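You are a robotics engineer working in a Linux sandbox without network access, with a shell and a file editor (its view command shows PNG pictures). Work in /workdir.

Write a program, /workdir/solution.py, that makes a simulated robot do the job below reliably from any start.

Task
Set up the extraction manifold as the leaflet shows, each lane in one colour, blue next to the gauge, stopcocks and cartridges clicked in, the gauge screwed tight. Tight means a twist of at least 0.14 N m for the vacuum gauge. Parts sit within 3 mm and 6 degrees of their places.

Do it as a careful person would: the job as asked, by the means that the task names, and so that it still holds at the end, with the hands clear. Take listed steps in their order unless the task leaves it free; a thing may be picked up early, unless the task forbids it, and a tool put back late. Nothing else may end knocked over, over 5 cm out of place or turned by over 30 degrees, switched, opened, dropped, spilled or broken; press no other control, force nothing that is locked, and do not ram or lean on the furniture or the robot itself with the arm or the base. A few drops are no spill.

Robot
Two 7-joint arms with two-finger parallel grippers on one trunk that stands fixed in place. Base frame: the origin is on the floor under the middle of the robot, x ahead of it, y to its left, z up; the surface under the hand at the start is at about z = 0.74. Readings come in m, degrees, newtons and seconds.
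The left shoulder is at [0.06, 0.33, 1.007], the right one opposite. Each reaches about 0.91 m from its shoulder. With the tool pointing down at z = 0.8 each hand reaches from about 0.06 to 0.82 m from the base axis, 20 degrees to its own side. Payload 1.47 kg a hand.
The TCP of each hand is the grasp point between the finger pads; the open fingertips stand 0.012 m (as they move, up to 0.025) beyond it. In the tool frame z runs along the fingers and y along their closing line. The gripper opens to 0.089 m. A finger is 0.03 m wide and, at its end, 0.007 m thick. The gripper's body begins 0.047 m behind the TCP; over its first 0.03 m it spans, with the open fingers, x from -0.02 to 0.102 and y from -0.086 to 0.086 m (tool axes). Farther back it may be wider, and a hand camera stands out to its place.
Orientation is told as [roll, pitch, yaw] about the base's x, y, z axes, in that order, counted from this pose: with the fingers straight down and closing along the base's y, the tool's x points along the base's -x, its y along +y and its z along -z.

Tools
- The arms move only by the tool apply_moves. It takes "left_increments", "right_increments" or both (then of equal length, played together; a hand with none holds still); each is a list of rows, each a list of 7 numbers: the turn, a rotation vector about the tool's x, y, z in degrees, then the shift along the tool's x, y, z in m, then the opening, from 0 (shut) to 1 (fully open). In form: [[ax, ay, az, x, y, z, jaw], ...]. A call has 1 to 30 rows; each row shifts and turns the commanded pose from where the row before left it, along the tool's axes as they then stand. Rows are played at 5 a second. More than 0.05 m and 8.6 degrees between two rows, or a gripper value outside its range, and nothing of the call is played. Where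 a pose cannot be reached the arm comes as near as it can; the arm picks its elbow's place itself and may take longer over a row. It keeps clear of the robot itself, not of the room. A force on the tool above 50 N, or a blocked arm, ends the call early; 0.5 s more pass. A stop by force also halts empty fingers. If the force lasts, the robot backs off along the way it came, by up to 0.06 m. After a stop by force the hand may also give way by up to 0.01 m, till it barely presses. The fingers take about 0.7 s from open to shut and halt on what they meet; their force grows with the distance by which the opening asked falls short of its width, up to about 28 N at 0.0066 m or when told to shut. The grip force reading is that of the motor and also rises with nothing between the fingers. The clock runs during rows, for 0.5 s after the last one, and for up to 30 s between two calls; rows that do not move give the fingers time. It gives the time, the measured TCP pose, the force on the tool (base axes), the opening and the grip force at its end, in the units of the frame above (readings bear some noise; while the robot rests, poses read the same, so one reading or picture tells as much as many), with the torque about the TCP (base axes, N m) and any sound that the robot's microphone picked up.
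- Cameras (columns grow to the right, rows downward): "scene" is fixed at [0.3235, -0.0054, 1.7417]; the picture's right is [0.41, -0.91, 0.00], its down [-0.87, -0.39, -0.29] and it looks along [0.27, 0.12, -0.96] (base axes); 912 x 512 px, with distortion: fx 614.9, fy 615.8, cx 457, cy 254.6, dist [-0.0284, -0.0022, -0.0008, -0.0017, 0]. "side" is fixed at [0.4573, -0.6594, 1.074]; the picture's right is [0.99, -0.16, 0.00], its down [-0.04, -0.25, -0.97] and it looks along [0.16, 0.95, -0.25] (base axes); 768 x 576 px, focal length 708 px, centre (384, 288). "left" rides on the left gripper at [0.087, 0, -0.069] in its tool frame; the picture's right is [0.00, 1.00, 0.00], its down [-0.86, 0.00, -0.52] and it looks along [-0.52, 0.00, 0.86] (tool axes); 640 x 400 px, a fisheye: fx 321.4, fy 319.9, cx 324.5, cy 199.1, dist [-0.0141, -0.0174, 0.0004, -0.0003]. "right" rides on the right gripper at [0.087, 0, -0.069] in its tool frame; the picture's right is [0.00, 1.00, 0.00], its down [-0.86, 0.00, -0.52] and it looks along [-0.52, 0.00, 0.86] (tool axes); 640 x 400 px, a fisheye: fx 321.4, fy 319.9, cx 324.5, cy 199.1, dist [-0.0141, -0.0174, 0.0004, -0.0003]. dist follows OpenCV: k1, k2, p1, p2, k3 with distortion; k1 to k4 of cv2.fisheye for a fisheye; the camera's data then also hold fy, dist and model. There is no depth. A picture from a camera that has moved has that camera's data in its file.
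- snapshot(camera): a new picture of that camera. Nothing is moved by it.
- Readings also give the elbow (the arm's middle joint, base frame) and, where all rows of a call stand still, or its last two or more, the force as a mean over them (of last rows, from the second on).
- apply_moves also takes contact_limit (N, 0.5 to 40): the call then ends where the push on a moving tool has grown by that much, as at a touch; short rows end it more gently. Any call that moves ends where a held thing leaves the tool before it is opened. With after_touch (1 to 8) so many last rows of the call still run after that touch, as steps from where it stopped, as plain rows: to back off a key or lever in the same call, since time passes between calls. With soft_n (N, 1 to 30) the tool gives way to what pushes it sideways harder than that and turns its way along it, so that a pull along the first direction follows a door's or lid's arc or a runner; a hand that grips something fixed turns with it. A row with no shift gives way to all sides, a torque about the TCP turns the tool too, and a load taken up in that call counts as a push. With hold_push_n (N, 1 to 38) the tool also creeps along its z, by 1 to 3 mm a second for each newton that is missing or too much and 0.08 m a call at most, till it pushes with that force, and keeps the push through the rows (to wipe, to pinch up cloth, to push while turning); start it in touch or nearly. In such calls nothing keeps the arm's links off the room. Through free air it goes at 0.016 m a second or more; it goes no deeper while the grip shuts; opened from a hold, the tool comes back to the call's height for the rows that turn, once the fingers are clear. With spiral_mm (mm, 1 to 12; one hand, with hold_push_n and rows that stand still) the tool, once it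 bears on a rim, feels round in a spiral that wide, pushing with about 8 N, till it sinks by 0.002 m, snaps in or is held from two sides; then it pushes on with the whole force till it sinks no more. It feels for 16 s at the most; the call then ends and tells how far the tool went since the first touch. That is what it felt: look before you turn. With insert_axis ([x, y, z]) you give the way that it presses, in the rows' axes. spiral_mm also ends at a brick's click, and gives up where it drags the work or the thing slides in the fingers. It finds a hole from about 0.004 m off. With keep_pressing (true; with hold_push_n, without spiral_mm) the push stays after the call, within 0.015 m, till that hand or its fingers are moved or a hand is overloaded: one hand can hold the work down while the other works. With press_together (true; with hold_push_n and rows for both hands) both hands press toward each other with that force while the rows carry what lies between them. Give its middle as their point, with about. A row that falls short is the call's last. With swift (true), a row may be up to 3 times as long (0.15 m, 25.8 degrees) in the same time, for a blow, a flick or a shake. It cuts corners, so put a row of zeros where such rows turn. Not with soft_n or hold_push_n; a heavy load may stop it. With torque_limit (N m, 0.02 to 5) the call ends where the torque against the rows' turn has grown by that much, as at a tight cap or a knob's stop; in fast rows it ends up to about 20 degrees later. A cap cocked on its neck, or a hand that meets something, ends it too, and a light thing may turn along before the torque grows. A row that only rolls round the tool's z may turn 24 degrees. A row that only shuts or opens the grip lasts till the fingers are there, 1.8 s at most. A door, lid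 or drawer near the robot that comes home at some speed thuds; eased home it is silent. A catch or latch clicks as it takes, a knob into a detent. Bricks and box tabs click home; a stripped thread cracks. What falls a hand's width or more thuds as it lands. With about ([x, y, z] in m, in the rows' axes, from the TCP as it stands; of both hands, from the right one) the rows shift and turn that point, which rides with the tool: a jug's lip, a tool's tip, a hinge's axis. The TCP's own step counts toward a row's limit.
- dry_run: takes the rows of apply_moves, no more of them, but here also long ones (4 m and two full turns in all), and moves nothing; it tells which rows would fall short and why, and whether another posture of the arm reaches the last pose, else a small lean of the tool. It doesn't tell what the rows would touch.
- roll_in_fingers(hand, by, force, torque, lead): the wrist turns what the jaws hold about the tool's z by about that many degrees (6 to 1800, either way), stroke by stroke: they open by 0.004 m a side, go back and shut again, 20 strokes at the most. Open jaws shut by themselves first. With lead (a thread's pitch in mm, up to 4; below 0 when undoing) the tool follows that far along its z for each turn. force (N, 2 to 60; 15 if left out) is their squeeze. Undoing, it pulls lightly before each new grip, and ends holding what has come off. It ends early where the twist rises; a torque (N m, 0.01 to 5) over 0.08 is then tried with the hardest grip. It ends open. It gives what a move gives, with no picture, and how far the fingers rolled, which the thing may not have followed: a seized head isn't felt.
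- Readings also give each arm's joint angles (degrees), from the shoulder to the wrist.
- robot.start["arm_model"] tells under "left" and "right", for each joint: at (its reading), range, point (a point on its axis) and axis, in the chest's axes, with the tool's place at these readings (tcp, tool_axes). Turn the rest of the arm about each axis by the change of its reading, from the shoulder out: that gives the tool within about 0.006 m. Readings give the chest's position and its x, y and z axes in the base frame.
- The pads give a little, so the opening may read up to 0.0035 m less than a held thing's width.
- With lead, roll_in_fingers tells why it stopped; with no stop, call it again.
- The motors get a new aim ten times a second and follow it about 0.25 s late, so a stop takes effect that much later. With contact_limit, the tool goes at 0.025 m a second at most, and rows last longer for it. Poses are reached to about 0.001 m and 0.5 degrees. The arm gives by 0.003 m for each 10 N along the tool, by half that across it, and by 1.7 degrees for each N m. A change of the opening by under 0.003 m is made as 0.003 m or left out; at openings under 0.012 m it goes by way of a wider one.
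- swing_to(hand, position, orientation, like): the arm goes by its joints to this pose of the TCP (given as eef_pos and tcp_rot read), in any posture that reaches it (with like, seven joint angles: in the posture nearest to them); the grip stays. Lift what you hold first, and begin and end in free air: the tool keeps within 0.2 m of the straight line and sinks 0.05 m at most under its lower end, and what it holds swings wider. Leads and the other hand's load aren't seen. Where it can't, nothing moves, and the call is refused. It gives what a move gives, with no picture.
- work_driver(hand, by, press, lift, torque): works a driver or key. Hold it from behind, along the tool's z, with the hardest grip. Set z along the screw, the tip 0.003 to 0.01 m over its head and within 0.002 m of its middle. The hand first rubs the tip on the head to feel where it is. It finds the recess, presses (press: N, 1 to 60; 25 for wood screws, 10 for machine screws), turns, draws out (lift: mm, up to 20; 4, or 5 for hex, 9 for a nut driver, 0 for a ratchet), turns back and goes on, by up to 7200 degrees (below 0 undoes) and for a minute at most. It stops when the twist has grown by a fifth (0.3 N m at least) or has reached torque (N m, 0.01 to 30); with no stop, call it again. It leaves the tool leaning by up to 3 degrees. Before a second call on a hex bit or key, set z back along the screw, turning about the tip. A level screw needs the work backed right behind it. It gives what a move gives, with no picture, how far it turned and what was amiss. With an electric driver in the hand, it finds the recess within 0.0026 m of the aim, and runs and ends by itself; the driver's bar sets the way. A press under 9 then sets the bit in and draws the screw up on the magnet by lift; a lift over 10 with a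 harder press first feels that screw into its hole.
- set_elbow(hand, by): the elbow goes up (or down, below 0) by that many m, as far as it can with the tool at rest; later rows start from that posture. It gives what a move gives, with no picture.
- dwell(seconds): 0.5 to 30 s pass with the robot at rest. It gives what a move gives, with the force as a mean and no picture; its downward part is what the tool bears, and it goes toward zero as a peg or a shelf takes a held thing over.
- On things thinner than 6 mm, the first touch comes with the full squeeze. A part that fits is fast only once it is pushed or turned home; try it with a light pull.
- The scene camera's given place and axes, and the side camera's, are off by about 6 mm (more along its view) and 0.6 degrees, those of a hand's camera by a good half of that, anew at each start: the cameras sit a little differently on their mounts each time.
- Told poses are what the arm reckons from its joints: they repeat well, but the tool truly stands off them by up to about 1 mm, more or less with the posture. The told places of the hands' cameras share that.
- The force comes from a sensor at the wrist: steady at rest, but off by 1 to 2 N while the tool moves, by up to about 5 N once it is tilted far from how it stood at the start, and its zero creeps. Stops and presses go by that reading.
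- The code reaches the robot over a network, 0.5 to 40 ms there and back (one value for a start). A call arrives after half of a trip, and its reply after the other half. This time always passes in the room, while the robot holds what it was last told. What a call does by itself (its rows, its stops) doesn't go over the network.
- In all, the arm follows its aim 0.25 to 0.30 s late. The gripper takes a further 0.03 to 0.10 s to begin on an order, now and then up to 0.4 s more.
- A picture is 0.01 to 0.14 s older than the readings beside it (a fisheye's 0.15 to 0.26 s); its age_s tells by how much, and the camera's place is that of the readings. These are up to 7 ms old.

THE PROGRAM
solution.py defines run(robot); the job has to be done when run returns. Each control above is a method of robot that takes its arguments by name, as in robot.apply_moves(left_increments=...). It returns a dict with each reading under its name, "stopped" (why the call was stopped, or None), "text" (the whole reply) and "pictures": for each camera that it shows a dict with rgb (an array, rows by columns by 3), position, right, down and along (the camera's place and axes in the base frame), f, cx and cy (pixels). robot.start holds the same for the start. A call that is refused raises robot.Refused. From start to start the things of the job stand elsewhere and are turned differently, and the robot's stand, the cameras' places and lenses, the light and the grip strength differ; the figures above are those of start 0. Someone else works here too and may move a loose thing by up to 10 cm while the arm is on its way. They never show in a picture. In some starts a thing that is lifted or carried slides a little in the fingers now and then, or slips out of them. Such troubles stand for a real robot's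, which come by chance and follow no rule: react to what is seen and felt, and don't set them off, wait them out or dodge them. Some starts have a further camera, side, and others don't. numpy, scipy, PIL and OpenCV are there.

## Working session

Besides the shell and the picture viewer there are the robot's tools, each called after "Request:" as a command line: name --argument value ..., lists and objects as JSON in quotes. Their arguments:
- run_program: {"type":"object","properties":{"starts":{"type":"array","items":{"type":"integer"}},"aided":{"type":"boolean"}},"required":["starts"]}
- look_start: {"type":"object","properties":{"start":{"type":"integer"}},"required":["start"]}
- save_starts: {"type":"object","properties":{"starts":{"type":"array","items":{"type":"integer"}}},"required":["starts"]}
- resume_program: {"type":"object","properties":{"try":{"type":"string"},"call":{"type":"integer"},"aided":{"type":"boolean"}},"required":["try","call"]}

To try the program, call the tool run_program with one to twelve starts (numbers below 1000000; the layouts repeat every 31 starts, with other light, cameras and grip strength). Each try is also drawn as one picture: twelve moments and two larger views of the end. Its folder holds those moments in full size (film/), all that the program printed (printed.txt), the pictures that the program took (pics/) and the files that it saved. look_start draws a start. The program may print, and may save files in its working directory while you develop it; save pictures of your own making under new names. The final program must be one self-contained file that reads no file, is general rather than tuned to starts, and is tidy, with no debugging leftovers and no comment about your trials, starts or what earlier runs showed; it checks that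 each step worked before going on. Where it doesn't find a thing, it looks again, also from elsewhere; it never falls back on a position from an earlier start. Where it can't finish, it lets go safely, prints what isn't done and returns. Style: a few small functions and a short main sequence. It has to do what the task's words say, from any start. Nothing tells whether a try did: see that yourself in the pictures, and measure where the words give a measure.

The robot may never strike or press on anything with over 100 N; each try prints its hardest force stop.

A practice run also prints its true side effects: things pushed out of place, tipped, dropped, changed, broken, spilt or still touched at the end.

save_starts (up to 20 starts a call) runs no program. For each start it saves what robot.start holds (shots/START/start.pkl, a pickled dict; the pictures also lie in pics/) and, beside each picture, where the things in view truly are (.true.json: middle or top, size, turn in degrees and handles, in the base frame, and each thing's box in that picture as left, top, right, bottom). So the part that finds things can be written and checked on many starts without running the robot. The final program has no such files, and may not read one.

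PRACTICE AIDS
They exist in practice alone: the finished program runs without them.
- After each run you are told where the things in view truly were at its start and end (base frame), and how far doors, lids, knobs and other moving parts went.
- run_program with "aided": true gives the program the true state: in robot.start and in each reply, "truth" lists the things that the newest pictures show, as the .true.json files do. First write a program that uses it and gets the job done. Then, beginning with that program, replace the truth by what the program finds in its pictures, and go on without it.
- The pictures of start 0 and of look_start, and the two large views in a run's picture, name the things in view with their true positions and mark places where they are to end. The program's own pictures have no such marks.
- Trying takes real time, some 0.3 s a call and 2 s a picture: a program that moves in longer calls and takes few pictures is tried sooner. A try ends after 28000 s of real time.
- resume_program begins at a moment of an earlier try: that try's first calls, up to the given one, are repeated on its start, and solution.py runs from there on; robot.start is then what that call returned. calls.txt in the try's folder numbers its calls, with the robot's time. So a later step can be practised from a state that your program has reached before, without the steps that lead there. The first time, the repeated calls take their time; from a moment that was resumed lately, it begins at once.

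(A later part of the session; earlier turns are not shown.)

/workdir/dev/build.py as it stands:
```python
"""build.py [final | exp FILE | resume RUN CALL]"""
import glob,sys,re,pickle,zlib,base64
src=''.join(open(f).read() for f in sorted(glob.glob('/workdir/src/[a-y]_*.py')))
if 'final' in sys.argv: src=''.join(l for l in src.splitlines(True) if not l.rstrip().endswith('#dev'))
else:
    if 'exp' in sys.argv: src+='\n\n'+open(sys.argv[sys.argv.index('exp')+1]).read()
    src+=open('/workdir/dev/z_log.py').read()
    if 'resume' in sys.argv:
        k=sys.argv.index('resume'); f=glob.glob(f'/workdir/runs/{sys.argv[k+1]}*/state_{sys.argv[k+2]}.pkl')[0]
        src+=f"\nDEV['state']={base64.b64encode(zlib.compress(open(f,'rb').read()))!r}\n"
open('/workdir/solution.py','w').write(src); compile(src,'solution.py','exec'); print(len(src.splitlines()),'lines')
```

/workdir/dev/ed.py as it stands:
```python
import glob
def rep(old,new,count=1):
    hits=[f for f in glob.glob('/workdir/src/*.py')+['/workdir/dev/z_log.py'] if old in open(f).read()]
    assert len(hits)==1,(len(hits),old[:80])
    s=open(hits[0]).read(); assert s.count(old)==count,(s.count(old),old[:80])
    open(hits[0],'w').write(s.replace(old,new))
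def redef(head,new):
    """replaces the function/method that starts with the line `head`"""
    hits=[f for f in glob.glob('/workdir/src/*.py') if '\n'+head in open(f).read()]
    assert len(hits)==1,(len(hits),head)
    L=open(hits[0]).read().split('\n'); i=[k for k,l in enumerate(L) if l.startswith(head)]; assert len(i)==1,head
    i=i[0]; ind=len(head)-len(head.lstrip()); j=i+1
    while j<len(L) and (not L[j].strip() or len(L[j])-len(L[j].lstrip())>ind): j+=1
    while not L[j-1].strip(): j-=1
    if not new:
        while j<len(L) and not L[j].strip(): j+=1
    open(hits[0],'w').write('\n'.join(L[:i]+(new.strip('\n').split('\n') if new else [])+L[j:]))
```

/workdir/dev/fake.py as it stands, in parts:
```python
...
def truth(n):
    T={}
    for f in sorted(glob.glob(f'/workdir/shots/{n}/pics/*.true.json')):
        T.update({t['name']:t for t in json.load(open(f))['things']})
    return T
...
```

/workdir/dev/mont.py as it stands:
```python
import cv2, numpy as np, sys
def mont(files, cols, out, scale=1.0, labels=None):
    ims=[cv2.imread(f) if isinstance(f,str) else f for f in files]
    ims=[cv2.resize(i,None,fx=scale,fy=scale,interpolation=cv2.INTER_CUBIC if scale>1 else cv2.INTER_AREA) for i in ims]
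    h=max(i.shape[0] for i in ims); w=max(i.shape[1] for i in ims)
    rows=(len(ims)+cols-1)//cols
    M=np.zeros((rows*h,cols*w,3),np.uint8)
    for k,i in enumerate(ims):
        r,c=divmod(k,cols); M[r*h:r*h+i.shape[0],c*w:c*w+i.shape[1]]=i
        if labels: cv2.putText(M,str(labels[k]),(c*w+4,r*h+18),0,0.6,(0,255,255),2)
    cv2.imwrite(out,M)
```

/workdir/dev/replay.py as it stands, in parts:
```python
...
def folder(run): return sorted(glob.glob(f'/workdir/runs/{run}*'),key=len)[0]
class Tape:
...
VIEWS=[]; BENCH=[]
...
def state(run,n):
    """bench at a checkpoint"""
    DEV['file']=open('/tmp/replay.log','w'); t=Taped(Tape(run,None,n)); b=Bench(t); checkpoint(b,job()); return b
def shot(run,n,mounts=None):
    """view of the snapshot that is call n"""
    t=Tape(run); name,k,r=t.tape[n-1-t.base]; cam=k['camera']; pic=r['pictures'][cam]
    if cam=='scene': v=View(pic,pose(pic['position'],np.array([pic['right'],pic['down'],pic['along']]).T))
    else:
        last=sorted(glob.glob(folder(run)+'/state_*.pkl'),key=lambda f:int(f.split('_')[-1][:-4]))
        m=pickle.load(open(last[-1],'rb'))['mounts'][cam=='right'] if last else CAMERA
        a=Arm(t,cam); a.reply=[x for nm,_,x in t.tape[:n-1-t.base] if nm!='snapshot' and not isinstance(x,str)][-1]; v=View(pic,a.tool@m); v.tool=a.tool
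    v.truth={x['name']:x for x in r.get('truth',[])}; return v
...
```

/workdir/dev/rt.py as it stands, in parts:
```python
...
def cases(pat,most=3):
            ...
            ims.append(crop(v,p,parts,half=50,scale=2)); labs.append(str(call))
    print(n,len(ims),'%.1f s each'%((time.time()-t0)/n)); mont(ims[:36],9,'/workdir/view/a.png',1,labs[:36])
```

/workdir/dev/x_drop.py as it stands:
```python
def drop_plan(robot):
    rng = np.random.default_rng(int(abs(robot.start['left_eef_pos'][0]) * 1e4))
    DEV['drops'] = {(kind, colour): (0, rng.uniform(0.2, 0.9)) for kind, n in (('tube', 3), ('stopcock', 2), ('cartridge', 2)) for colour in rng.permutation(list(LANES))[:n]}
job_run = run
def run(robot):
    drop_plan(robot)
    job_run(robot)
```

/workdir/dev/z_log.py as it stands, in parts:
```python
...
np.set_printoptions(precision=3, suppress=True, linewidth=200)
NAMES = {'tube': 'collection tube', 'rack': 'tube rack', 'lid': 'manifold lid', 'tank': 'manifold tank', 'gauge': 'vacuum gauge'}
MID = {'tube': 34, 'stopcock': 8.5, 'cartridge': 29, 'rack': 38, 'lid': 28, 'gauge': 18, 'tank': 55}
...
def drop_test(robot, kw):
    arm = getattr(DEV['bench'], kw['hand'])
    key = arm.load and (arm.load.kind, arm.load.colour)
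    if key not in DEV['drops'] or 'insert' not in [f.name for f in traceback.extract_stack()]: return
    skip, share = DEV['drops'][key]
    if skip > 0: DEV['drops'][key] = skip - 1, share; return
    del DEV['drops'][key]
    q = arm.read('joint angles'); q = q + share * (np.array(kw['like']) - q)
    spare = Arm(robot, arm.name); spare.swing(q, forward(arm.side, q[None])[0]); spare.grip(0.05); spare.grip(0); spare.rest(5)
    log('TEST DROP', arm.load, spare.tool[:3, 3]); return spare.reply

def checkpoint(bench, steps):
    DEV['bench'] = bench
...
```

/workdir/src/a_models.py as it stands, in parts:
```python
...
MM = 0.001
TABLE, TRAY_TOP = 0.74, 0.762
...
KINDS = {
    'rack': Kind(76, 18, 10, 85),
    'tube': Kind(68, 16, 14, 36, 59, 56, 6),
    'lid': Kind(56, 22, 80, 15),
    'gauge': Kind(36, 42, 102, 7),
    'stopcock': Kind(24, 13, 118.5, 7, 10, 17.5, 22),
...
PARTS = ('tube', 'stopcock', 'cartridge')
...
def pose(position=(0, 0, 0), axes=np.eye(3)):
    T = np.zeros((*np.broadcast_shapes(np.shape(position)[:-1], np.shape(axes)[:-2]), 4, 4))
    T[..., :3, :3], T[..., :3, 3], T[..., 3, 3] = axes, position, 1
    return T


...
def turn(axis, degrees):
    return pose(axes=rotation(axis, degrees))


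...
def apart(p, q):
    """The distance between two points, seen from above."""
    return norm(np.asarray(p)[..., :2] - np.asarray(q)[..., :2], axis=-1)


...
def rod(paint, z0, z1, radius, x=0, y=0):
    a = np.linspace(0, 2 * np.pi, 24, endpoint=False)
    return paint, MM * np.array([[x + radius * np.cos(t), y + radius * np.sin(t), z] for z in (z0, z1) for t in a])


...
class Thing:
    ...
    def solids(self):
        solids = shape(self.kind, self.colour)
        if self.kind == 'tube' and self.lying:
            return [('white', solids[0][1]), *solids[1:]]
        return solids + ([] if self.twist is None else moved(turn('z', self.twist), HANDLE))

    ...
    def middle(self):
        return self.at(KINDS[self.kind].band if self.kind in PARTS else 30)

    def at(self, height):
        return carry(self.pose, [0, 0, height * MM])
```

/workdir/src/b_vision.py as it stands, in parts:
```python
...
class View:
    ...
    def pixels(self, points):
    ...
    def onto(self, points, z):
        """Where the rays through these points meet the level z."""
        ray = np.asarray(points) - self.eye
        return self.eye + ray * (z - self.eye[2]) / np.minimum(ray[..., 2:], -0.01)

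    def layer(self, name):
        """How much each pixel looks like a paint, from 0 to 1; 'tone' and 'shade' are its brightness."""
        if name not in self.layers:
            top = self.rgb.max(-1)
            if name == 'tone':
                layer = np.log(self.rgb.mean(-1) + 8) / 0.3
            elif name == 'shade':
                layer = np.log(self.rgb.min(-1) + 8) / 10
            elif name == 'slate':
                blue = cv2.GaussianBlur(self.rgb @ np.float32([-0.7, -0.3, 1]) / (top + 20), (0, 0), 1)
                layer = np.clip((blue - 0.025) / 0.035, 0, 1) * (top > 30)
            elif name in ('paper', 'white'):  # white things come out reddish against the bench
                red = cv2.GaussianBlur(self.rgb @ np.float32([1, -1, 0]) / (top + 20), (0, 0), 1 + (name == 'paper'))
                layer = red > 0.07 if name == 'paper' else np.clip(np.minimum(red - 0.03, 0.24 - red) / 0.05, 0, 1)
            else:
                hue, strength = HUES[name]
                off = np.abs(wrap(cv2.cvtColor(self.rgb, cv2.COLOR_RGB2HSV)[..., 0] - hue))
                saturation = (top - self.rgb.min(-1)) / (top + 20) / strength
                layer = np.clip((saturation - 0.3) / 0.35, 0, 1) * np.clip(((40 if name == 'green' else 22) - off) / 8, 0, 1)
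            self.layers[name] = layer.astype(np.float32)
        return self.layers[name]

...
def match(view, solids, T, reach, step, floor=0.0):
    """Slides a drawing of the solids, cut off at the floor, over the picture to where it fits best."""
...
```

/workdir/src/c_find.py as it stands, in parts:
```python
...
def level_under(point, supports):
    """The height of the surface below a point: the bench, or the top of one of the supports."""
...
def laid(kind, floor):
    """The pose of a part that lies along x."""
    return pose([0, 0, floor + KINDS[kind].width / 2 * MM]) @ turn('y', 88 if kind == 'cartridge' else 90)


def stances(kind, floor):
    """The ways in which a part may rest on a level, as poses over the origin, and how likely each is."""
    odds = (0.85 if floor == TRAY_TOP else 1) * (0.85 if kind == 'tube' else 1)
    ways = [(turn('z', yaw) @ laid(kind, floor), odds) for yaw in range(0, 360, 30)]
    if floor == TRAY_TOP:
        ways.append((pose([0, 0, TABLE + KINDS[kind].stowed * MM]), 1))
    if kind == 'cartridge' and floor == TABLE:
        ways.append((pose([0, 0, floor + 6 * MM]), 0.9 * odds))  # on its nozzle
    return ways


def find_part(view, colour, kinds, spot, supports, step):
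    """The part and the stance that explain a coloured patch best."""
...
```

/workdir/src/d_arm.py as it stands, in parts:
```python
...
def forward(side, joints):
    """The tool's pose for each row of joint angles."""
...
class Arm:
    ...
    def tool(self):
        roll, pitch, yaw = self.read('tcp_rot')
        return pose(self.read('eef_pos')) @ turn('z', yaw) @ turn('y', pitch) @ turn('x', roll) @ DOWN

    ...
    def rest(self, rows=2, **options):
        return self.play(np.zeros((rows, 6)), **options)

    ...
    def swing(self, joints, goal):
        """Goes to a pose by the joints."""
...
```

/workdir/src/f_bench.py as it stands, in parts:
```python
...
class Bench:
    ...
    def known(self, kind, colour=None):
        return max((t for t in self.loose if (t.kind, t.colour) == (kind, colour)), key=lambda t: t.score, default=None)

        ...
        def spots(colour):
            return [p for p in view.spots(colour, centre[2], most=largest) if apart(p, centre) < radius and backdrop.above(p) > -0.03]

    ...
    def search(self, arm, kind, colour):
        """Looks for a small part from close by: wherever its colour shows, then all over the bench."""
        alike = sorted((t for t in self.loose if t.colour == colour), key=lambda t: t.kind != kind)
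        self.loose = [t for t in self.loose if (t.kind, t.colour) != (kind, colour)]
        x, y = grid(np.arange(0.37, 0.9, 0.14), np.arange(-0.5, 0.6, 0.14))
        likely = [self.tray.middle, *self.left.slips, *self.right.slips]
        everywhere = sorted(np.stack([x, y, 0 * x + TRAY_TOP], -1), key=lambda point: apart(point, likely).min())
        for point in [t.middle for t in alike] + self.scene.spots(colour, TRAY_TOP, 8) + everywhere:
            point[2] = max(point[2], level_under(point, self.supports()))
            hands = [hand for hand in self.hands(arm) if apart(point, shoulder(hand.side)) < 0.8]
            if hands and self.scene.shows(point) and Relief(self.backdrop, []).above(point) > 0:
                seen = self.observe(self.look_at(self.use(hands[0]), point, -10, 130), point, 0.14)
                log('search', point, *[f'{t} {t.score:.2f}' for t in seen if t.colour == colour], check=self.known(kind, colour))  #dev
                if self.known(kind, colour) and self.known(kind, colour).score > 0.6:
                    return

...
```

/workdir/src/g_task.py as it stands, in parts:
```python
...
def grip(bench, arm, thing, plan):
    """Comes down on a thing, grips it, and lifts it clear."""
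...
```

```bash
cd /workdir/dev && cat > a8.py <<'E'
from replay import *
rows=[]
for run,n,name in (('027_start62',115,'green'),('027_start62',118,'green'),('027_start62',127,'green'),('027_start74',86,'blue'),('027_start73',113,'blue')):
    v=shot(run,n); t=v.truth[name+' collection tube']; c=np.int32(v.pixels(np.array(t['centre'])))
    pad=lambda a:cv2.copyMakeBorder(np.float32(a),80,80,80,80,cv2.BORDER_CONSTANT)
    sl=np.s_[c[1]+20:c[1]+140,c[0]+20:c[0]+140]
    g=lambda a:np.repeat(np.clip(a,0,255)[...,None],3,2)
    ims=[np.clip(v.rgb[...,::-1],0,255),g((v.layer('tone')-16.6)*100+128),g(v.layer('white')*255),g(v.layer(name)*255)]
    rows.append(np.vstack([cv2.resize(np.uint8(pad(i)[sl]),None,fx=2.4,fy=2.4,interpolation=cv2.INTER_CUBIC) for i in ims]))
    b=state(run,[c for c in sorted(int(f.split('_')[-1][:-4]) for f in glob.glob(folder(run)+'/state_*.pkl')) if c<n][-1])
    sp=min(v.spots(name,0.772),key=lambda p:apart(v.onto(p,t['centre'][2]),t['centre']))
    for k in PARTS:
        p=find_part(v,name,[k],sp,[b.tray],0.7*MM); floor=level_under(p.middle,[b.tray]) if p.pose is not None else 0
        if p.pose is not None: print(n,k,p.lying,round(p.score,2),'%.4f'%match(v,p.solids,p.pose,2*MM,0.7*MM,floor).weight,((p.at(MID[k])-t['centre'])/MM).round())
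cv2.imwrite('/workdir/view/a.png',np.hstack(rows))
E
python3 a8.py
```

```text
115 tube True 0.32 0.0636 [-0.  2.  0.]
115 stopcock True 0.43 0.0458 [25.  7. -2.]
115 cartridge True 0.35 0.0515 [1. 2. 1.]
118 tube True 0.3 0.0545 [-1.  1.  0.]
118 stopcock True 0.43 0.0410 [17. 22. -2.]
118 cartridge True 0.38 0.0511 [21. 16.  1.]
127 tube True 0.07 0.0137 [-266.  -81.    0.]
127 stopcock True 0.19 0.0204 [-251. -108.   -2.]
127 cartridge True 0.15 0.0223 [-252. -115.    1.]
86 tube True 0.11 0.0201 [ 10. -42. -26.]
86 stopcock True 0.28 0.0276 [ 14. -28. -28.]
86 cartridge False 0.29 0.0471 [0. 0. 1.]
113 tube False 0.87 0.1065 [  5. -12. -16.]
113 stopcock True 0.22 0.0277 [ 12. -31. -28.]
113 cartridge False 0.42 0.0640 [  5. -11. -15.]
```

View /workdir/view/a.png

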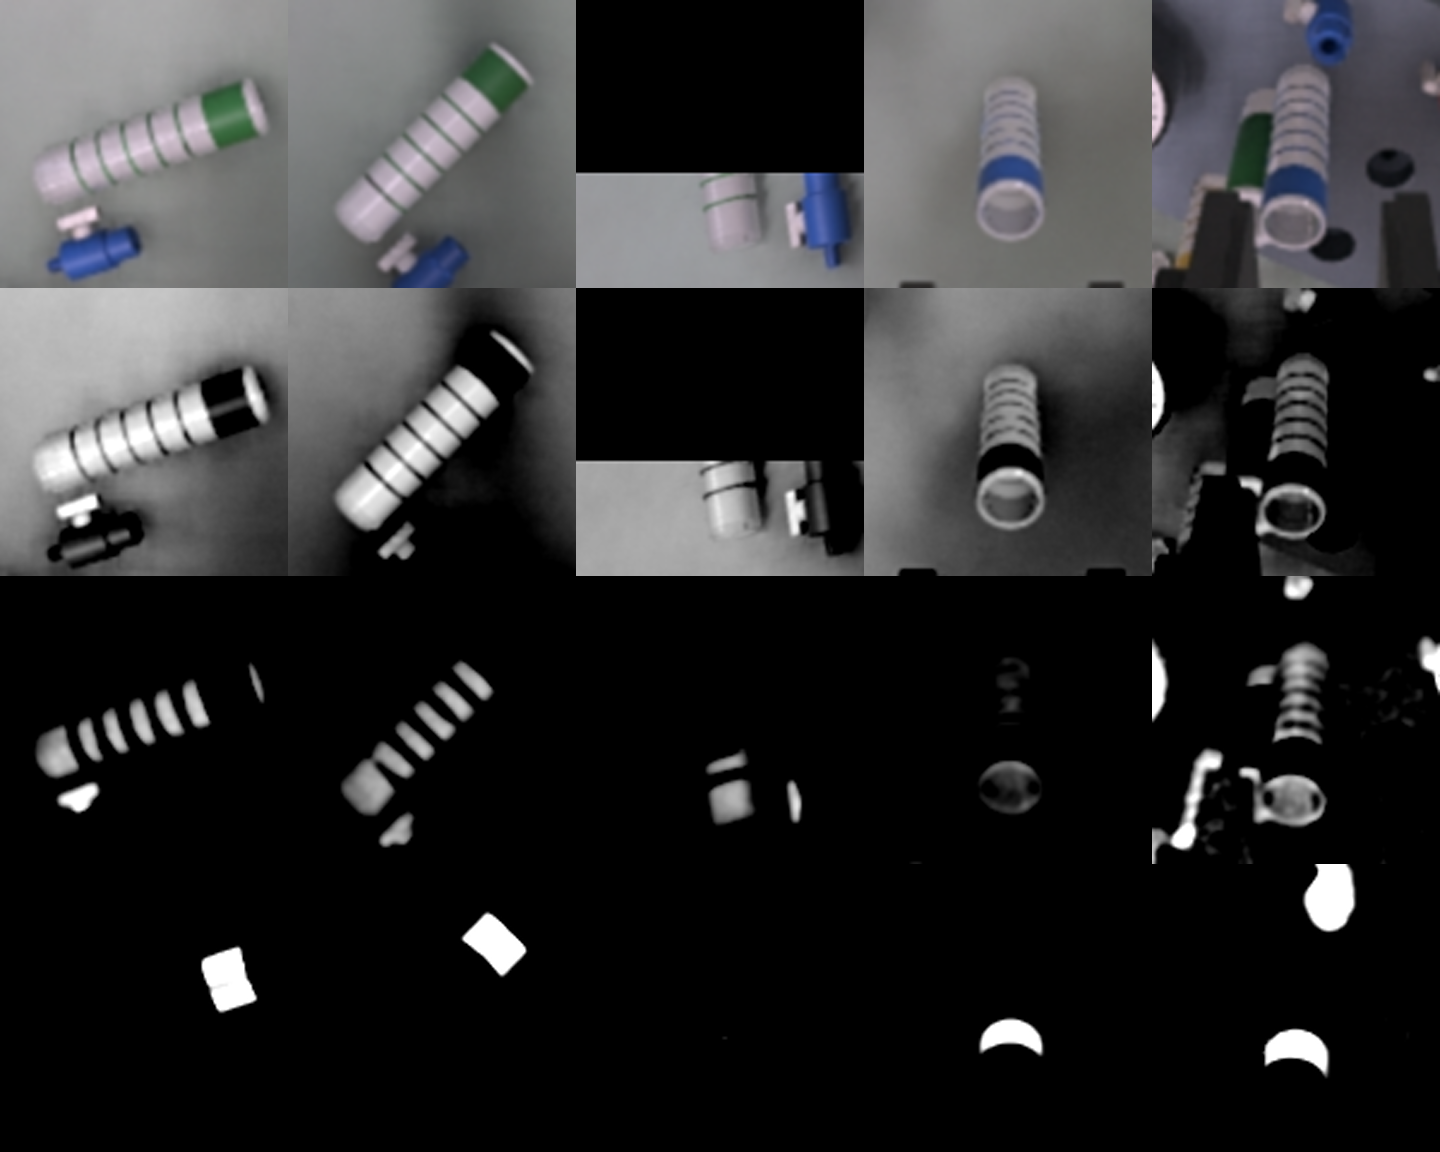

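```bash
cd /workdir/dev && python3 - <<'E'
from ed import *
rep("""            elif name in ('paper', 'white'):  # white things come out reddish against the bench
                red = cv2.GaussianBlur(self.rgb @ np.float32([1, -1, 0]) / (top + 20), (0, 0), 1 + (name == 'paper'))
                layer = red > 0.07 if name == 'paper' else np.clip(np.minimum(red - 0.03, 0.24 - red) / 0.05, 0, 1)
""","""            elif name == 'paper':
                layer = cv2.GaussianBlur(self.rgb @ np.float32([1, -1, 0]) / (top + 20), (0, 0), 2) > 0.07
            elif name == 'white':  # against the green of the bench it comes out reddish
                red = cv2.GaussianBlur(self.rgb @ np.float32([1, -1, 0]) / (top + 20), (0, 0), 0.7)
                layer = np.clip(np.minimum(red - 0.02, 0.22 - red) / 0.04, 0, 1)
                layer = cv2.morphologyEx(layer, cv2.MORPH_CLOSE, np.ones((5, 5)))
""")
E
python3 a8.py; cat > a9.py <<'E'
from rt import *
def two(v,kind,colour,p,tray):
    out=[]
    for z0 in (TABLE+KINDS[kind].stowed*MM,TRAY_TOP+6*MM*(kind=='cartridge')):
        part=Thing(kind,colour,pose([0,0,z0])); T=pose(v.onto(p,part.middle[2])-part.middle)@part.pose
        m=match(v,part.solids,T,10*MM,1.05*MM,TRAY_TOP); out.append(match(v,part.solids,m.pose,2*MM,0.7*MM,TRAY_TOP))
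    return out
R={'tube':[],'cartridge':[]}
for run,call,v,x,tray in cases('026',2):
    w=x['name'].split(); VIEWS.clear()
    if x['tilt']<5 and w[-1] in R and x['centre'][2]>0.778:
        p=np.array(x['centre'])+[0,0,(KINDS[w[-1]].band-MID[w[-1]])*MM]
        a,b=two(v,w[-1],w[0],p,tray); R[w[-1]].append((b.weight/a.weight,b.score/a.score,a.score))
for k in R: print(k,len(R[k]),np.percentile(R[k],[0,5,50,95,100],axis=0).T.round(2))
t=Tape('027_start73')
for i,(n,k,r) in enumerate(t.tape[:200]):
    if n=='snapshot' and k['camera']!='scene' and i>88:
        v=shot('027_start73',i+1); x=v.truth.get('blue collection tube'); VIEWS.clear()
        if x and norm(x['centre']-v.eye)<0.28:
            a,b=two(v,'tube','blue',np.array(x['centre'])+[0,0,0.025],None); print(i+1,'%.2f %.2f %.2f'%(b.weight/a.weight,b.score/a.score,b.score))
E
python3 a9.py
```

```text
115 tube True 0.41 0.0815 [0. 2. 0.]
115 stopcock True 0.43 0.0458 [25.  7. -2.]
115 cartridge True 0.35 0.0515 [1. 2. 1.]
118 tube True 0.4 0.0736 [-0.  1.  0.]
118 stopcock True 0.43 0.0410 [17. 22. -2.]
118 cartridge True 0.38 0.0511 [21. 16.  1.]
127 tube True 0.07 0.0149 [-241. -124.    0.]
127 stopcock True 0.19 0.0204 [-251. -108.   -2.]
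127 cartridge True 0.15 0.0223 [-252. -115.    1.]
86 tube True 0.13 0.0240 [ 10. -41. -26.]
86 stopcock True 0.28 0.0276 [ 14. -28. -28.]
86 cartridge False 0.29 0.0471 [0. 0. 1.]
113 tube False 0.87 0.1065 [  5. -12. -16.]
113 stopcock True 0.22 0.0277 [ 12. -31. -28.]
113 cartridge False 0.42 0.0640 [  5. -11. -15.]
tube 44 [[0.6  0.63 0.76 0.89 1.06]
 [0.53 0.56 0.69 0.82 0.96]
 [0.34 0.69 0.82 0.92 0.97]]
cartridge 24 [[0.47 0.52 0.67 0.76 0.77]
 [0.41 0.46 0.61 0.69 0.7 ]
 [0.76 0.77 0.89 0.93 0.95]]
90 1.24 1.09 0.60
103 nan nan 0.00
110 nan nan 0.00
113 1.08 0.98 0.86
116 1.13 1.01 0.76
119 1.10 0.97 0.85
122 1.10 0.99 0.86
125 1.09 0.97 0.81
128 1.12 1.00 0.79
131 1.12 0.98 0.85
134 1.08 0.97 0.85
137 1.11 0.98 0.83
146 nan nan 0.00
153 nan nan 0.00
156 1.06 0.96 0.86
159 1.18 1.04 0.91
162 1.11 0.99 0.91
165 1.06 0.95 0.83
168 1.09 0.96 0.81
171 1.12 1.00 0.78
174 1.14 1.01 0.87
177 1.10 1.00 0.85
180 1.11 0.98 0.82
189 nan nan 0.00
196 nan nan 0.00
199 1.06 0.96 0.84/workdir/dev/a9.py:20: RuntimeWarning: invalid value encountered in scalar divide
  a,b=two(v,'tube','blue',np.array(x['centre'])+[0,0,0.025],None); print(i+1,'%.2f %.2f %.2f'%(b.weight/a.weight,b.score/a.score,b.score))
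```

View /workdir/view/a.png

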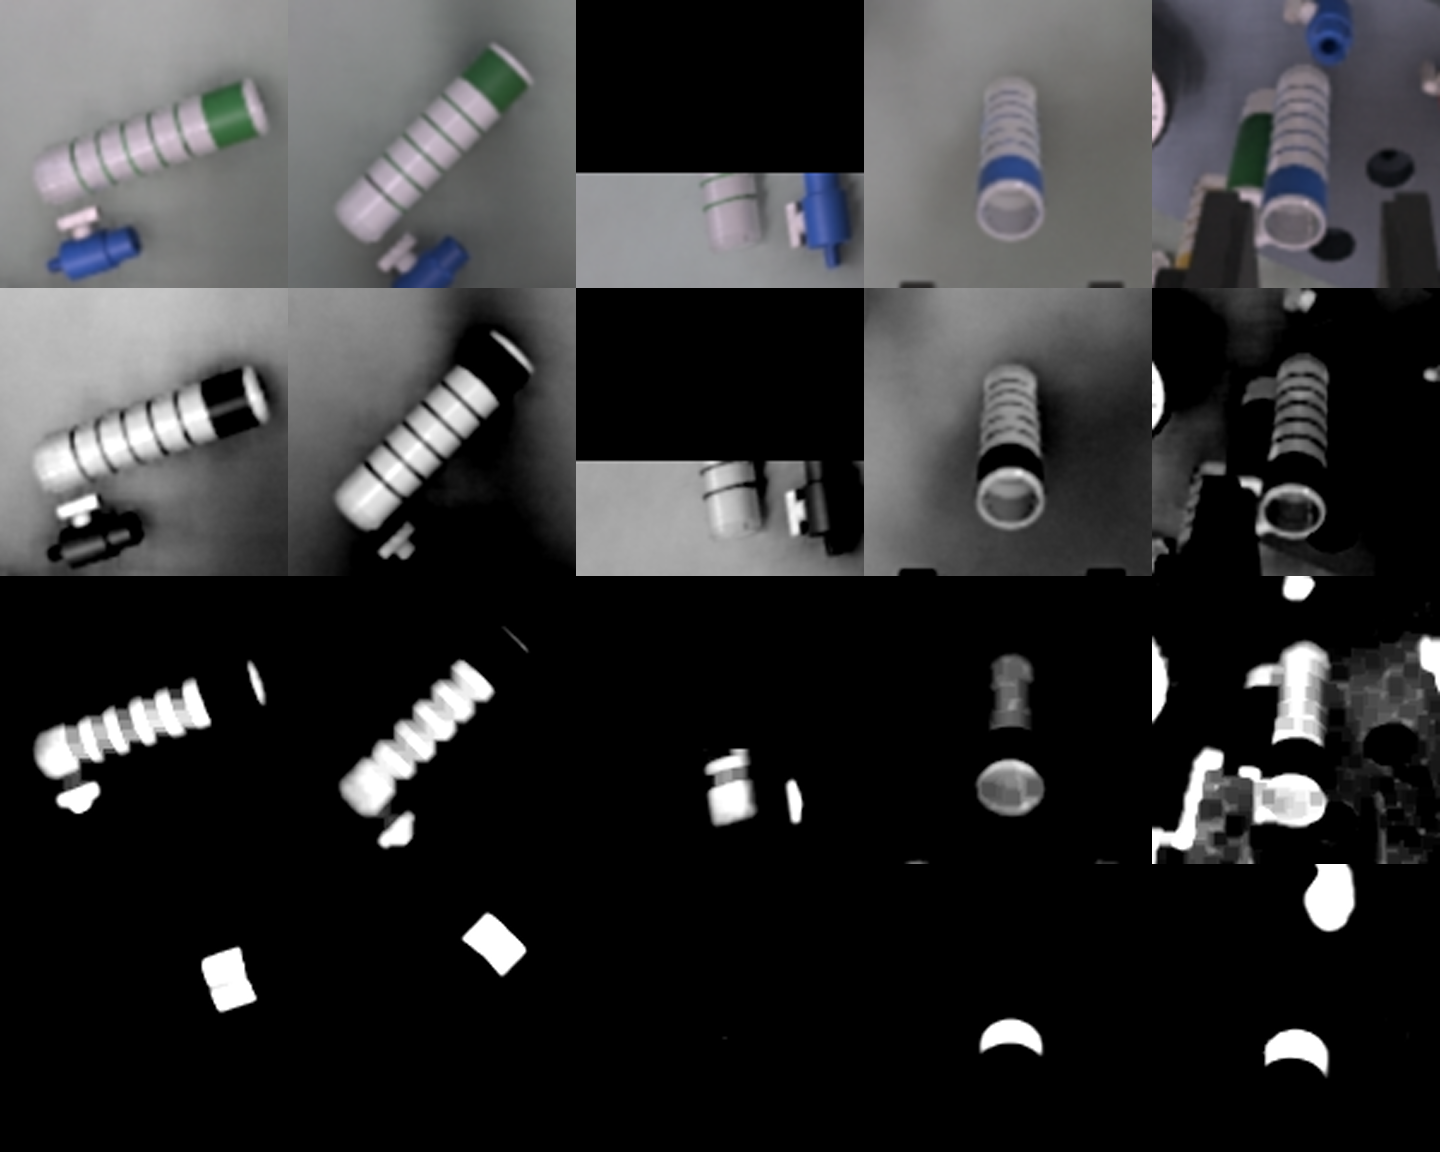

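```bash
cd /workdir/dev && cat > a10.py <<'E'
from replay import *
import replay
def lying_cases():
    for run,name in (('027_start62','green'),('026_start103','blue')):
        t=Tape(run); n=0
        for i,(nm,k,r) in enumerate(t.tape):
            if nm=='snapshot' and k['camera']!='scene':
                x={x['name']:x for x in r['truth']}.get(name+' collection tube')
                if x and x['centre'][2]<0.75 and x['tilt']>80:
                    v=shot(run,i+1); VIEWS.clear(); px=v.pixels(np.array(x['centre']))
                    if norm(x['centre']-v.eye)<0.3 and 80<px[0]<560 and 50<px[1]<260 and n<9: n+=1; yield run,i+1,name,v,x
C=list(lying_cases()); pickle.dump([(r,i,n,v.picture,v.camera,x) for r,i,n,v,x in C],open('lying.pkl','wb'))
for run,i,name,v,x in C:
    sp=min(v.spots(name,0.772),key=lambda p:apart(v.onto(p,x['centre'][2]),x['centre']))
    p=find_part(v,name,['tube'],sp,[],0.7*MM)
    if p.pose is None: continue
    top=v.rgb.max(-1); out=[]
    for k in (5,9,13):
        red=cv2.GaussianBlur(v.rgb@np.float32([1,-1,0])/(top+20),(0,0),0.7)
        v.layers['white']=cv2.morphologyEx(np.clip(np.minimum(red-0.02,0.22-red)/0.04,0,1),cv2.MORPH_CLOSE,np.ones((k,k)))
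        for r in (8,7):
            out.append(match(v,[rod('white',2,52,r)]+p.solids[1:],p.pose,3*MM,0.7*MM,TABLE).score)
    only=lambda keep:match(v,[(a if a in keep else 'zz',b) for a,b in p.solids if a in keep],p.pose,1*MM,0.7*MM,TABLE).score
    print(run,i,((p.at(34)-x['centre'])/MM).round(),np.round(out,2),'white %.2f band %.2f tone %.2f'%(only(['white']),only([name]),only(['light','pale'])),'%.2f'%match(v,[rod('white',2,52,7),rod(name,52,66,8),rod('white',66,68,8)],p.pose,3*MM,0.7*MM,TABLE).score)
E
python3 a10.py
```

```text
027_start62 112 [1. 1. 0.] [0.54 0.63 0.53 0.62 0.52 0.61] white 0.37 band 0.43 tone 0.43 0.61
027_start62 115 [0. 2. 0.] [0.48 0.59 0.48 0.62 0.46 0.6 ] white 0.29 band 0.45 tone 0.91 0.57
027_start62 118 [-0.  1.  0.] [0.47 0.63 0.45 0.61 0.45 0.6 ] white 0.36 band 0.51 tone 0.76 0.55
027_start62 124 [2. 1. 0.] [0.36 0.43 0.39 0.5  0.4  0.51] white 0.21 band 0.45 tone 0.35 0.48
027_start62 136 [-3.  2.  0.] [0.36 0.38 0.35 0.37 0.35 0.37] white 0.25 band 0.45 tone 0.35 0.31
027_start62 249 [1. 1. 0.] [0.53 0.64 0.53 0.63 0.52 0.63] white 0.36 band 0.44 tone 0.46 0.61
027_start62 252 [0. 2. 0.] [0.5  0.6  0.5  0.64 0.48 0.62] white 0.35 band 0.43 tone 0.89 0.58
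027_start62 255 [-1.  1.  0.] [0.46 0.58 0.43 0.56 0.42 0.55] white 0.31 band 0.50 tone 0.73 0.49
027_start62 261 [-0.  3.  0.] [0.37 0.42 0.41 0.49 0.38 0.46] white 0.16 band 0.41 tone 0.40 0.44
026_start103 88 [1. 0. 0.] [0.55 0.67 0.56 0.69 0.56 0.69] white 0.50 band 0.46 tone -0.31 0.64
026_start103 155 [-1.  2.  0.] [0.67 0.69 0.65 0.68 0.65 0.68] white 0.60 band 0.36 tone 0.94 0.66
026_start103 159 [0. 1. 0.] [0.65 0.69 0.71 0.75 0.72 0.75] white 0.74 band 0.49 tone 0.29 0.71
026_start103 170 [ 0. -0.  0.] [0.64 0.71 0.65 0.72 0.65 0.72] white 0.64 band 0.45 tone -0.31 0.67
026_start103 189 [-0.  2.  0.] [0.68 0.68 0.67 0.68 0.66 0.67] white 0.66 band 0.32 tone 1.07 0.65
026_start103 192 [0. 2. 0.] [0.66 0.71 0.68 0.72 0.68 0.72] white 0.73 band 0.39 tone 1.08 0.69
026_start103 195 [1. 1. 0.] [0.67 0.71 0.72 0.74 0.72 0.74] white 0.75 band 0.50 tone 0.32 0.70
026_start103 206 [2. 1. 0.] [0.54 0.68 0.59 0.74 0.59 0.74] white 0.48 band 0.43 tone 0.58 0.72
026_start103 209 [2. 1. 0.] [0.53 0.67 0.59 0.74 0.59 0.74] white 0.47 band 0.42 tone 0.65 0.72
```

```bash
cd /workdir/dev && python3 - <<'E'
from ed import *
rep("np.ones((5, 5)))\n            else:","np.ones((9, 9)))\n            else:")
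rep("return [('white', solids[0][1]), *solids[1:]]","return [rod('white', 2, 52, 7), *solids[1:]]")
redef('def stances(','''
def stances(kind, floor):
    """The ways in which a part may rest on a level, as poses over the origin, and how likely each is."""
    odds = (0.85 if floor == TRAY_TOP else 1) * (0.9 if kind == 'tube' else 1)
    ways = [(turn('z', yaw) @ laid(kind, floor), odds) for yaw in range(0, 360, 30)]
    if floor == TRAY_TOP:
        ways.append((pose([0, 0, TABLE + KINDS[kind].stowed * MM]), 1))  # in a hole
    if kind != 'stopcock':
        ways.append((pose([0, 0, floor + 6 * MM * (kind == 'cartridge')]), 0.96 if kind == 'tube' else 0.9))  # on its end
    return ways
''')
E
python3 a8.py; python3 rt.py "02[1-6]" 2 2>&1 | tail -30
```

```text
115 tube True 0.59 0.1108 [0. 1. 0.]
115 stopcock True 0.43 0.0458 [25.  7. -2.]
115 cartridge True 0.35 0.0515 [1. 2. 1.]
118 tube True 0.54 0.0950 [-0.  0.  0.]
118 stopcock True 0.43 0.0410 [17. 22. -2.]
118 cartridge True 0.38 0.0511 [21. 16.  1.]
127 tube False 0.11 0.0172 [-190.  -95.   26.]
127 stopcock True 0.19 0.0204 [-251. -108.   -2.]
127 cartridge True 0.15 0.0223 [-252. -115.    1.]
86 tube False 0.8 0.0984 [ 0. -0.  0.]
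86 stopcock True 0.28 0.0276 [ 14. -28. -28.]
86 cartridge False 0.29 0.0471 [0. 0. 1.]
113 tube False 0.81 0.1151 [ 0. -1.  0.]
113 stopcock True 0.22 0.0277 [ 12. -31. -28.]
113 cartridge False 0.42 0.0640 [  5. -11. -15.]
021_start52 164 blue stopcock [0.605, -0.022, 0.745] 90 BAD []
022_start34 105 green collection tube [0.754, -0.165, 0.78] 0 BAD []
022_start40 353 red stopcock [0.695, -0.124, 0.751] 125 BAD [('cartridge', np.True_, 0.7, array([-30.,  -4.,  -2.])), ('stopcock', np.True_, 0.45, array([-9.,  4., -5.]))]
023_start58 49 blue stopcock [0.64, 0.079, 0.745] 90 BAD []
023_start72 66 green cartridge [0.646, -0.195, 0.781] 0 BAD []
026_start103 113 green collection tube [0.784, -0.235, 0.78] 0 BAD []
412 6 0.4 s each
```

```bash
cd /workdir/dev && python3 - <<'E'
from ed import *
rep("self.known(kind, colour).score > 0.6:","self.known(kind, colour).score > 0.5:")
rep("""spare.swing(q, forward(arm.side, q[None])[0]); spare.grip(0.05); spare.grip(0); spare.rest(5)
""","""spare.swing(q, forward(arm.side, q[None])[0])
    way = (np.array(kw['position']) - spare.tool[:3, 3]) * [1, 1, 0]; d = (spare.tool[:3, :3].T @ (way / norm(way) * 0.03)).tolist()
    robot.apply_moves(**{arm.name + '_increments': [[0, 0, 0, *d, jaw] for jaw in (0.4, 0.4, 0.4)]}); spare.grip(0); spare.rest(5)
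""")
E
cd .. && python3 dev/build.py exp dev/x_drop.py
```

```text
1653 lines
```

Request:
run_program --starts '[62,73,74]' --aided true

```text
start 62: the program ran to its end; ended at 1396 s after 775 calls; force stops 0; side effects: none; picture: runs/028_start62/film.png
truly, at the start (base frame, m): manifold tank middle [0.683, 0.221, 0.795], turned -73.0 degrees; tube rack middle [0.44, 0.191, 0.778], turned 114.0 degrees; manifold lid middle [0.688, 0.467, 0.768], turned 28.0 degrees; red collection tube middle [0.685, -0.082, 0.78], turned 90.0 degrees; yellow collection tube middle [0.593, -0.083, 0.78], turned 90.0 degrees; green collection tube middle [0.731, -0.082, 0.78], turned 90.0 degrees; blue collection tube middle [0.639, -0.083, 0.78], turned 90.0 degrees; red stopcock middle [0.635, -0.003, 0.77], turned -90.0 degrees; red cartridge middle [0.639, -0.043, 0.781], turned 90.0 degrees; yellow stopcock middle [0.727, -0.002, 0.77], turned -90.0 degrees; yellow cartridge middle [0.581, -0.154, 0.748], turned 67.0 degrees; green stopcock middle [0.676, 0.032, 0.745], turned 114.0 degrees; green cartridge middle [0.593, -0.043, 0.781], turned 90.0 degrees; blue stopcock middle [0.553, 0.049, 0.745], turned 129.0 degrees; blue cartridge middle [0.64, -0.158, 0.748], turned -104.0 degrees; vacuum gauge middle [0.543, -0.044, 0.78], turned -90.0 degrees
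truly, at the end (base frame, m): manifold tank middle [0.366, -0.012, 0.795], turned -72.0 degrees; tube rack middle [0.358, 0.009, 0.788], turned -72.0 degrees; manifold lid middle [0.36, 0.01, 0.848], turned -73.0 degrees; red collection tube middle [0.336, 0.079, 0.788], turned 95.0 degrees; yellow collection tube middle [0.347, 0.043, 0.788], turned 66.0 degrees; green collection tube middle [0.369, -0.024, 0.788], turned -52.0 degrees; blue collection tube middle [0.38, -0.06, 0.788], turned 134.0 degrees; red stopcock middle [0.334, 0.078, 0.867], turned -71.0 degrees; red cartridge middle [0.663, -0.067, 0.781], turned 91.0 degrees; yellow stopcock middle [0.346, 0.042, 0.867], turned -72.0 degrees; yellow cartridge middle [0.581, -0.154, 0.748], turned 67.0 degrees; green stopcock middle [0.367, -0.025, 0.867], turned -72.0 degrees; green cartridge middle [0.594, -0.08, 0.77], turned 113.0 degrees; blue stopcock middle [0.378, -0.061, 0.867], turned -70.0 degrees; blue cartridge middle [0.382, -0.06, 0.91], turned 141.0 degrees; vacuum gauge middle [0.401, -0.119, 0.858], turned -74.0 degrees
Trouble: the rack slipped out of the fingers.
Trouble: the green tube slipped out of the fingers.
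Trouble: the yellow tube slipped out of the fingers.
Trouble: the red tube slipped out of the fingers.
Trouble: the manifold is not to be seen clearly.
Trouble: the blue stopcock slipped out of the fingers.
Trouble: the red stopcock slipped out of the fingers.
Trouble: the green cartridge slipped out of the fingers.
Trouble: the fingers met something on their way to the green cartridge.
Trouble: the fingers met something on their way to the green cartridge.
Trouble: the fingers met something on their way to the green cartridge.
Trouble: the fingers met something on their way to the green cartridge.
Trouble: the fingers met something on their way to the green cartridge.
Stopped: gave up on the green cartridge. Not fitted: the green cartridge, the yellow cartridge, the red cartridge

start 73: the program ran to its end; ended at 1439 s after 930 calls; force stops 0; side effects: none; picture: runs/028_start73/film.png
truly, at the start (base frame, m): manifold tank middle [0.668, 0.13, 0.795], turned -113.0 degrees; tube rack middle [0.492, 0.124, 0.778], turned 99.0 degrees; manifold lid middle [0.558, 0.393, 0.768], turned 97.0 degrees; red collection tube middle [0.688, -0.135, 0.78], turned 90.0 degrees; yellow collection tube middle [0.596, -0.135, 0.78], turned 90.0 degrees; green collection tube middle [0.734, -0.135, 0.78], turned 90.0 degrees; blue collection tube middle [0.642, -0.135, 0.78], turned 90.0 degrees; red stopcock middle [0.638, -0.055, 0.77], turned -90.0 degrees; red cartridge middle [0.607, -0.215, 0.748], turned 129.0 degrees; yellow stopcock middle [0.73, -0.028, 0.749], turned 101.0 degrees; yellow cartridge middle [0.688, -0.095, 0.781], turned 90.0 degrees; green stopcock middle [0.684, -0.055, 0.77], turned -90.0 degrees; green cartridge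 middle [0.596, -0.095, 0.781], turned 90.0 degrees; blue stopcock middle [0.592, -0.055, 0.77], turned -90.0 degrees; blue cartridge middle [0.793, -0.14, 0.748], turned 81.0 degrees; vacuum gauge middle [0.546, -0.095, 0.78], turned -90.0 degrees
truly, at the end (base frame, m): manifold tank middle [0.455, 0.004, 0.795], turned -111.0 degrees; tube rack middle [0.464, 0.023, 0.788], turned -111.0 degrees; manifold lid middle [0.558, 0.393, 0.768], turned 97.0 degrees; red collection tube middle [0.713, -0.106, 0.78], turned 93.0 degrees; yellow collection tube middle [0.594, -0.106, 0.77], turned 139.0 degrees; green collection tube middle [0.451, -0.009, 0.788], turned 134.0 degrees; blue collection tube middle [0.437, -0.045, 0.788], turned 137.0 degrees; red stopcock middle [0.659, -0.029, 0.77], turned -87.0 degrees; red cartridge middle [0.607, -0.215, 0.748], turned 129.0 degrees; yellow stopcock middle [0.726, 0.003, 0.745], turned -87.0 degrees; yellow cartridge middle [0.711, -0.066, 0.781], turned 93.0 degrees; green stopcock middle [0.705, -0.026, 0.77], turned -87.0 degrees; green cartridge middle [0.619, -0.071, 0.781], turned 67.0 degrees; blue stopcock middle [0.613, -0.031, 0.77], turned -87.0 degrees; blue cartridge middle [0.793, -0.14, 0.748], turned 81.0 degrees; vacuum gauge middle [0.569, -0.074, 0.78], turned -87.0 degrees
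Trouble: the blue tube slipped out of the fingers.
Trouble: the green tube slipped out of the fingers.
Trouble: the yellow tube slipped out of the fingers.
Trouble: the yellow tube is not to be found.
Trouble: the fingers missed the yellow tube.
Trouble: the yellow tube is not to be found.
Trouble: the yellow tube is not to be found.
Trouble: the yellow tube is not to be found.
Stopped: gave up on the yellow tube. Not fitted: the yellow tube, the red tube, the lid, the gauge, the green stopcock, the yellow stopcock, the blue stopcock, the red stopcock, the blue cartridge, the green cartridge, the yellow cartridge, the red cartridge

start 74: the program ran to its end; ended at 1249 s after 700 calls; force stops 0; side effects: none; picture: runs/028_start74/film.png
truly, at the start (base frame, m): manifold tank middle [0.463, 0.111, 0.795], turned 99.0 degrees; tube rack middle [0.635, 0.106, 0.778], turned 87.0 degrees; manifold lid middle [0.684, 0.274, 0.768], turned -176.0 degrees; red collection tube middle [0.739, -0.222, 0.78], turned 91.0 degrees; yellow collection tube middle [0.647, -0.224, 0.78], turned 91.0 degrees; green collection tube middle [0.785, -0.221, 0.78], turned 91.0 degrees; blue collection tube middle [0.693, -0.223, 0.78], turned 91.0 degrees; red stopcock middle [0.717, -0.252, 0.745], turned -87.0 degrees; red cartridge middle [0.668, -0.272, 0.748], turned 107.0 degrees; yellow stopcock middle [0.78, -0.141, 0.77], turned -89.0 degrees; yellow cartridge middle [0.738, -0.182, 0.781], turned 91.0 degrees; green stopcock middle [0.734, -0.142, 0.77], turned -89.0 degrees; green cartridge middle [0.684, -0.352, 0.748], turned -67.0 degrees; blue stopcock middle [0.642, -0.144, 0.77], turned -89.0 degrees; blue cartridge middle [0.764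, -0.335, 0.748], turned -107.0 degrees; vacuum gauge middle [0.596, -0.185, 0.78], turned -89.0 degrees
truly, at the end (base frame, m): manifold tank middle [0.463, 0.112, 0.795], turned 98.0 degrees; tube rack middle [0.467, 0.091, 0.788], turned 98.0 degrees; manifold lid middle [0.467, 0.089, 0.848], turned 98.0 degrees; red collection tube middle [0.478, 0.019, 0.788], turned 77.0 degrees; yellow collection tube middle [0.472, 0.057, 0.788], turned 54.0 degrees; green collection tube middle [0.463, 0.126, 0.788], turned -131.0 degrees; blue collection tube middle [0.456, 0.163, 0.788], turned 11.0 degrees; red stopcock middle [0.481, 0.017, 0.867], turned 100.0 degrees; red cartridge middle [0.477, 0.017, 0.91], turned -59.0 degrees; yellow stopcock middle [0.476, 0.055, 0.867], turned 99.0 degrees; yellow cartridge middle [0.472, 0.054, 0.91], turned 12.0 degrees; green stopcock middle [0.465, 0.124, 0.867], turned 97.0 degrees; green cartridge middle [0.462, 0.124, 0.91], turned -178.0 degrees; blue stopcock middle [0.46, 0.162, 0.867], turned 94.0 degrees; blue cartridge middle [0.456, 0.161, 0.91], turned 171.0 degrees; vacuum gauge middle [0.446, 0.224, 0.858], turned -56.0 degrees
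Trouble: the blue tube slipped out of the fingers.
Trouble: the green tube slipped out of the fingers.
Trouble: the red tube slipped out of the fingers.
Trouble: the blue stopcock slipped out of the fingers.
Trouble: the red stopcock slipped out of the fingers.
Trouble: the green cartridge slipped out of the fingers.
Trouble: the yellow cartridge slipped out of the fingers.
The manifold is set up.
```

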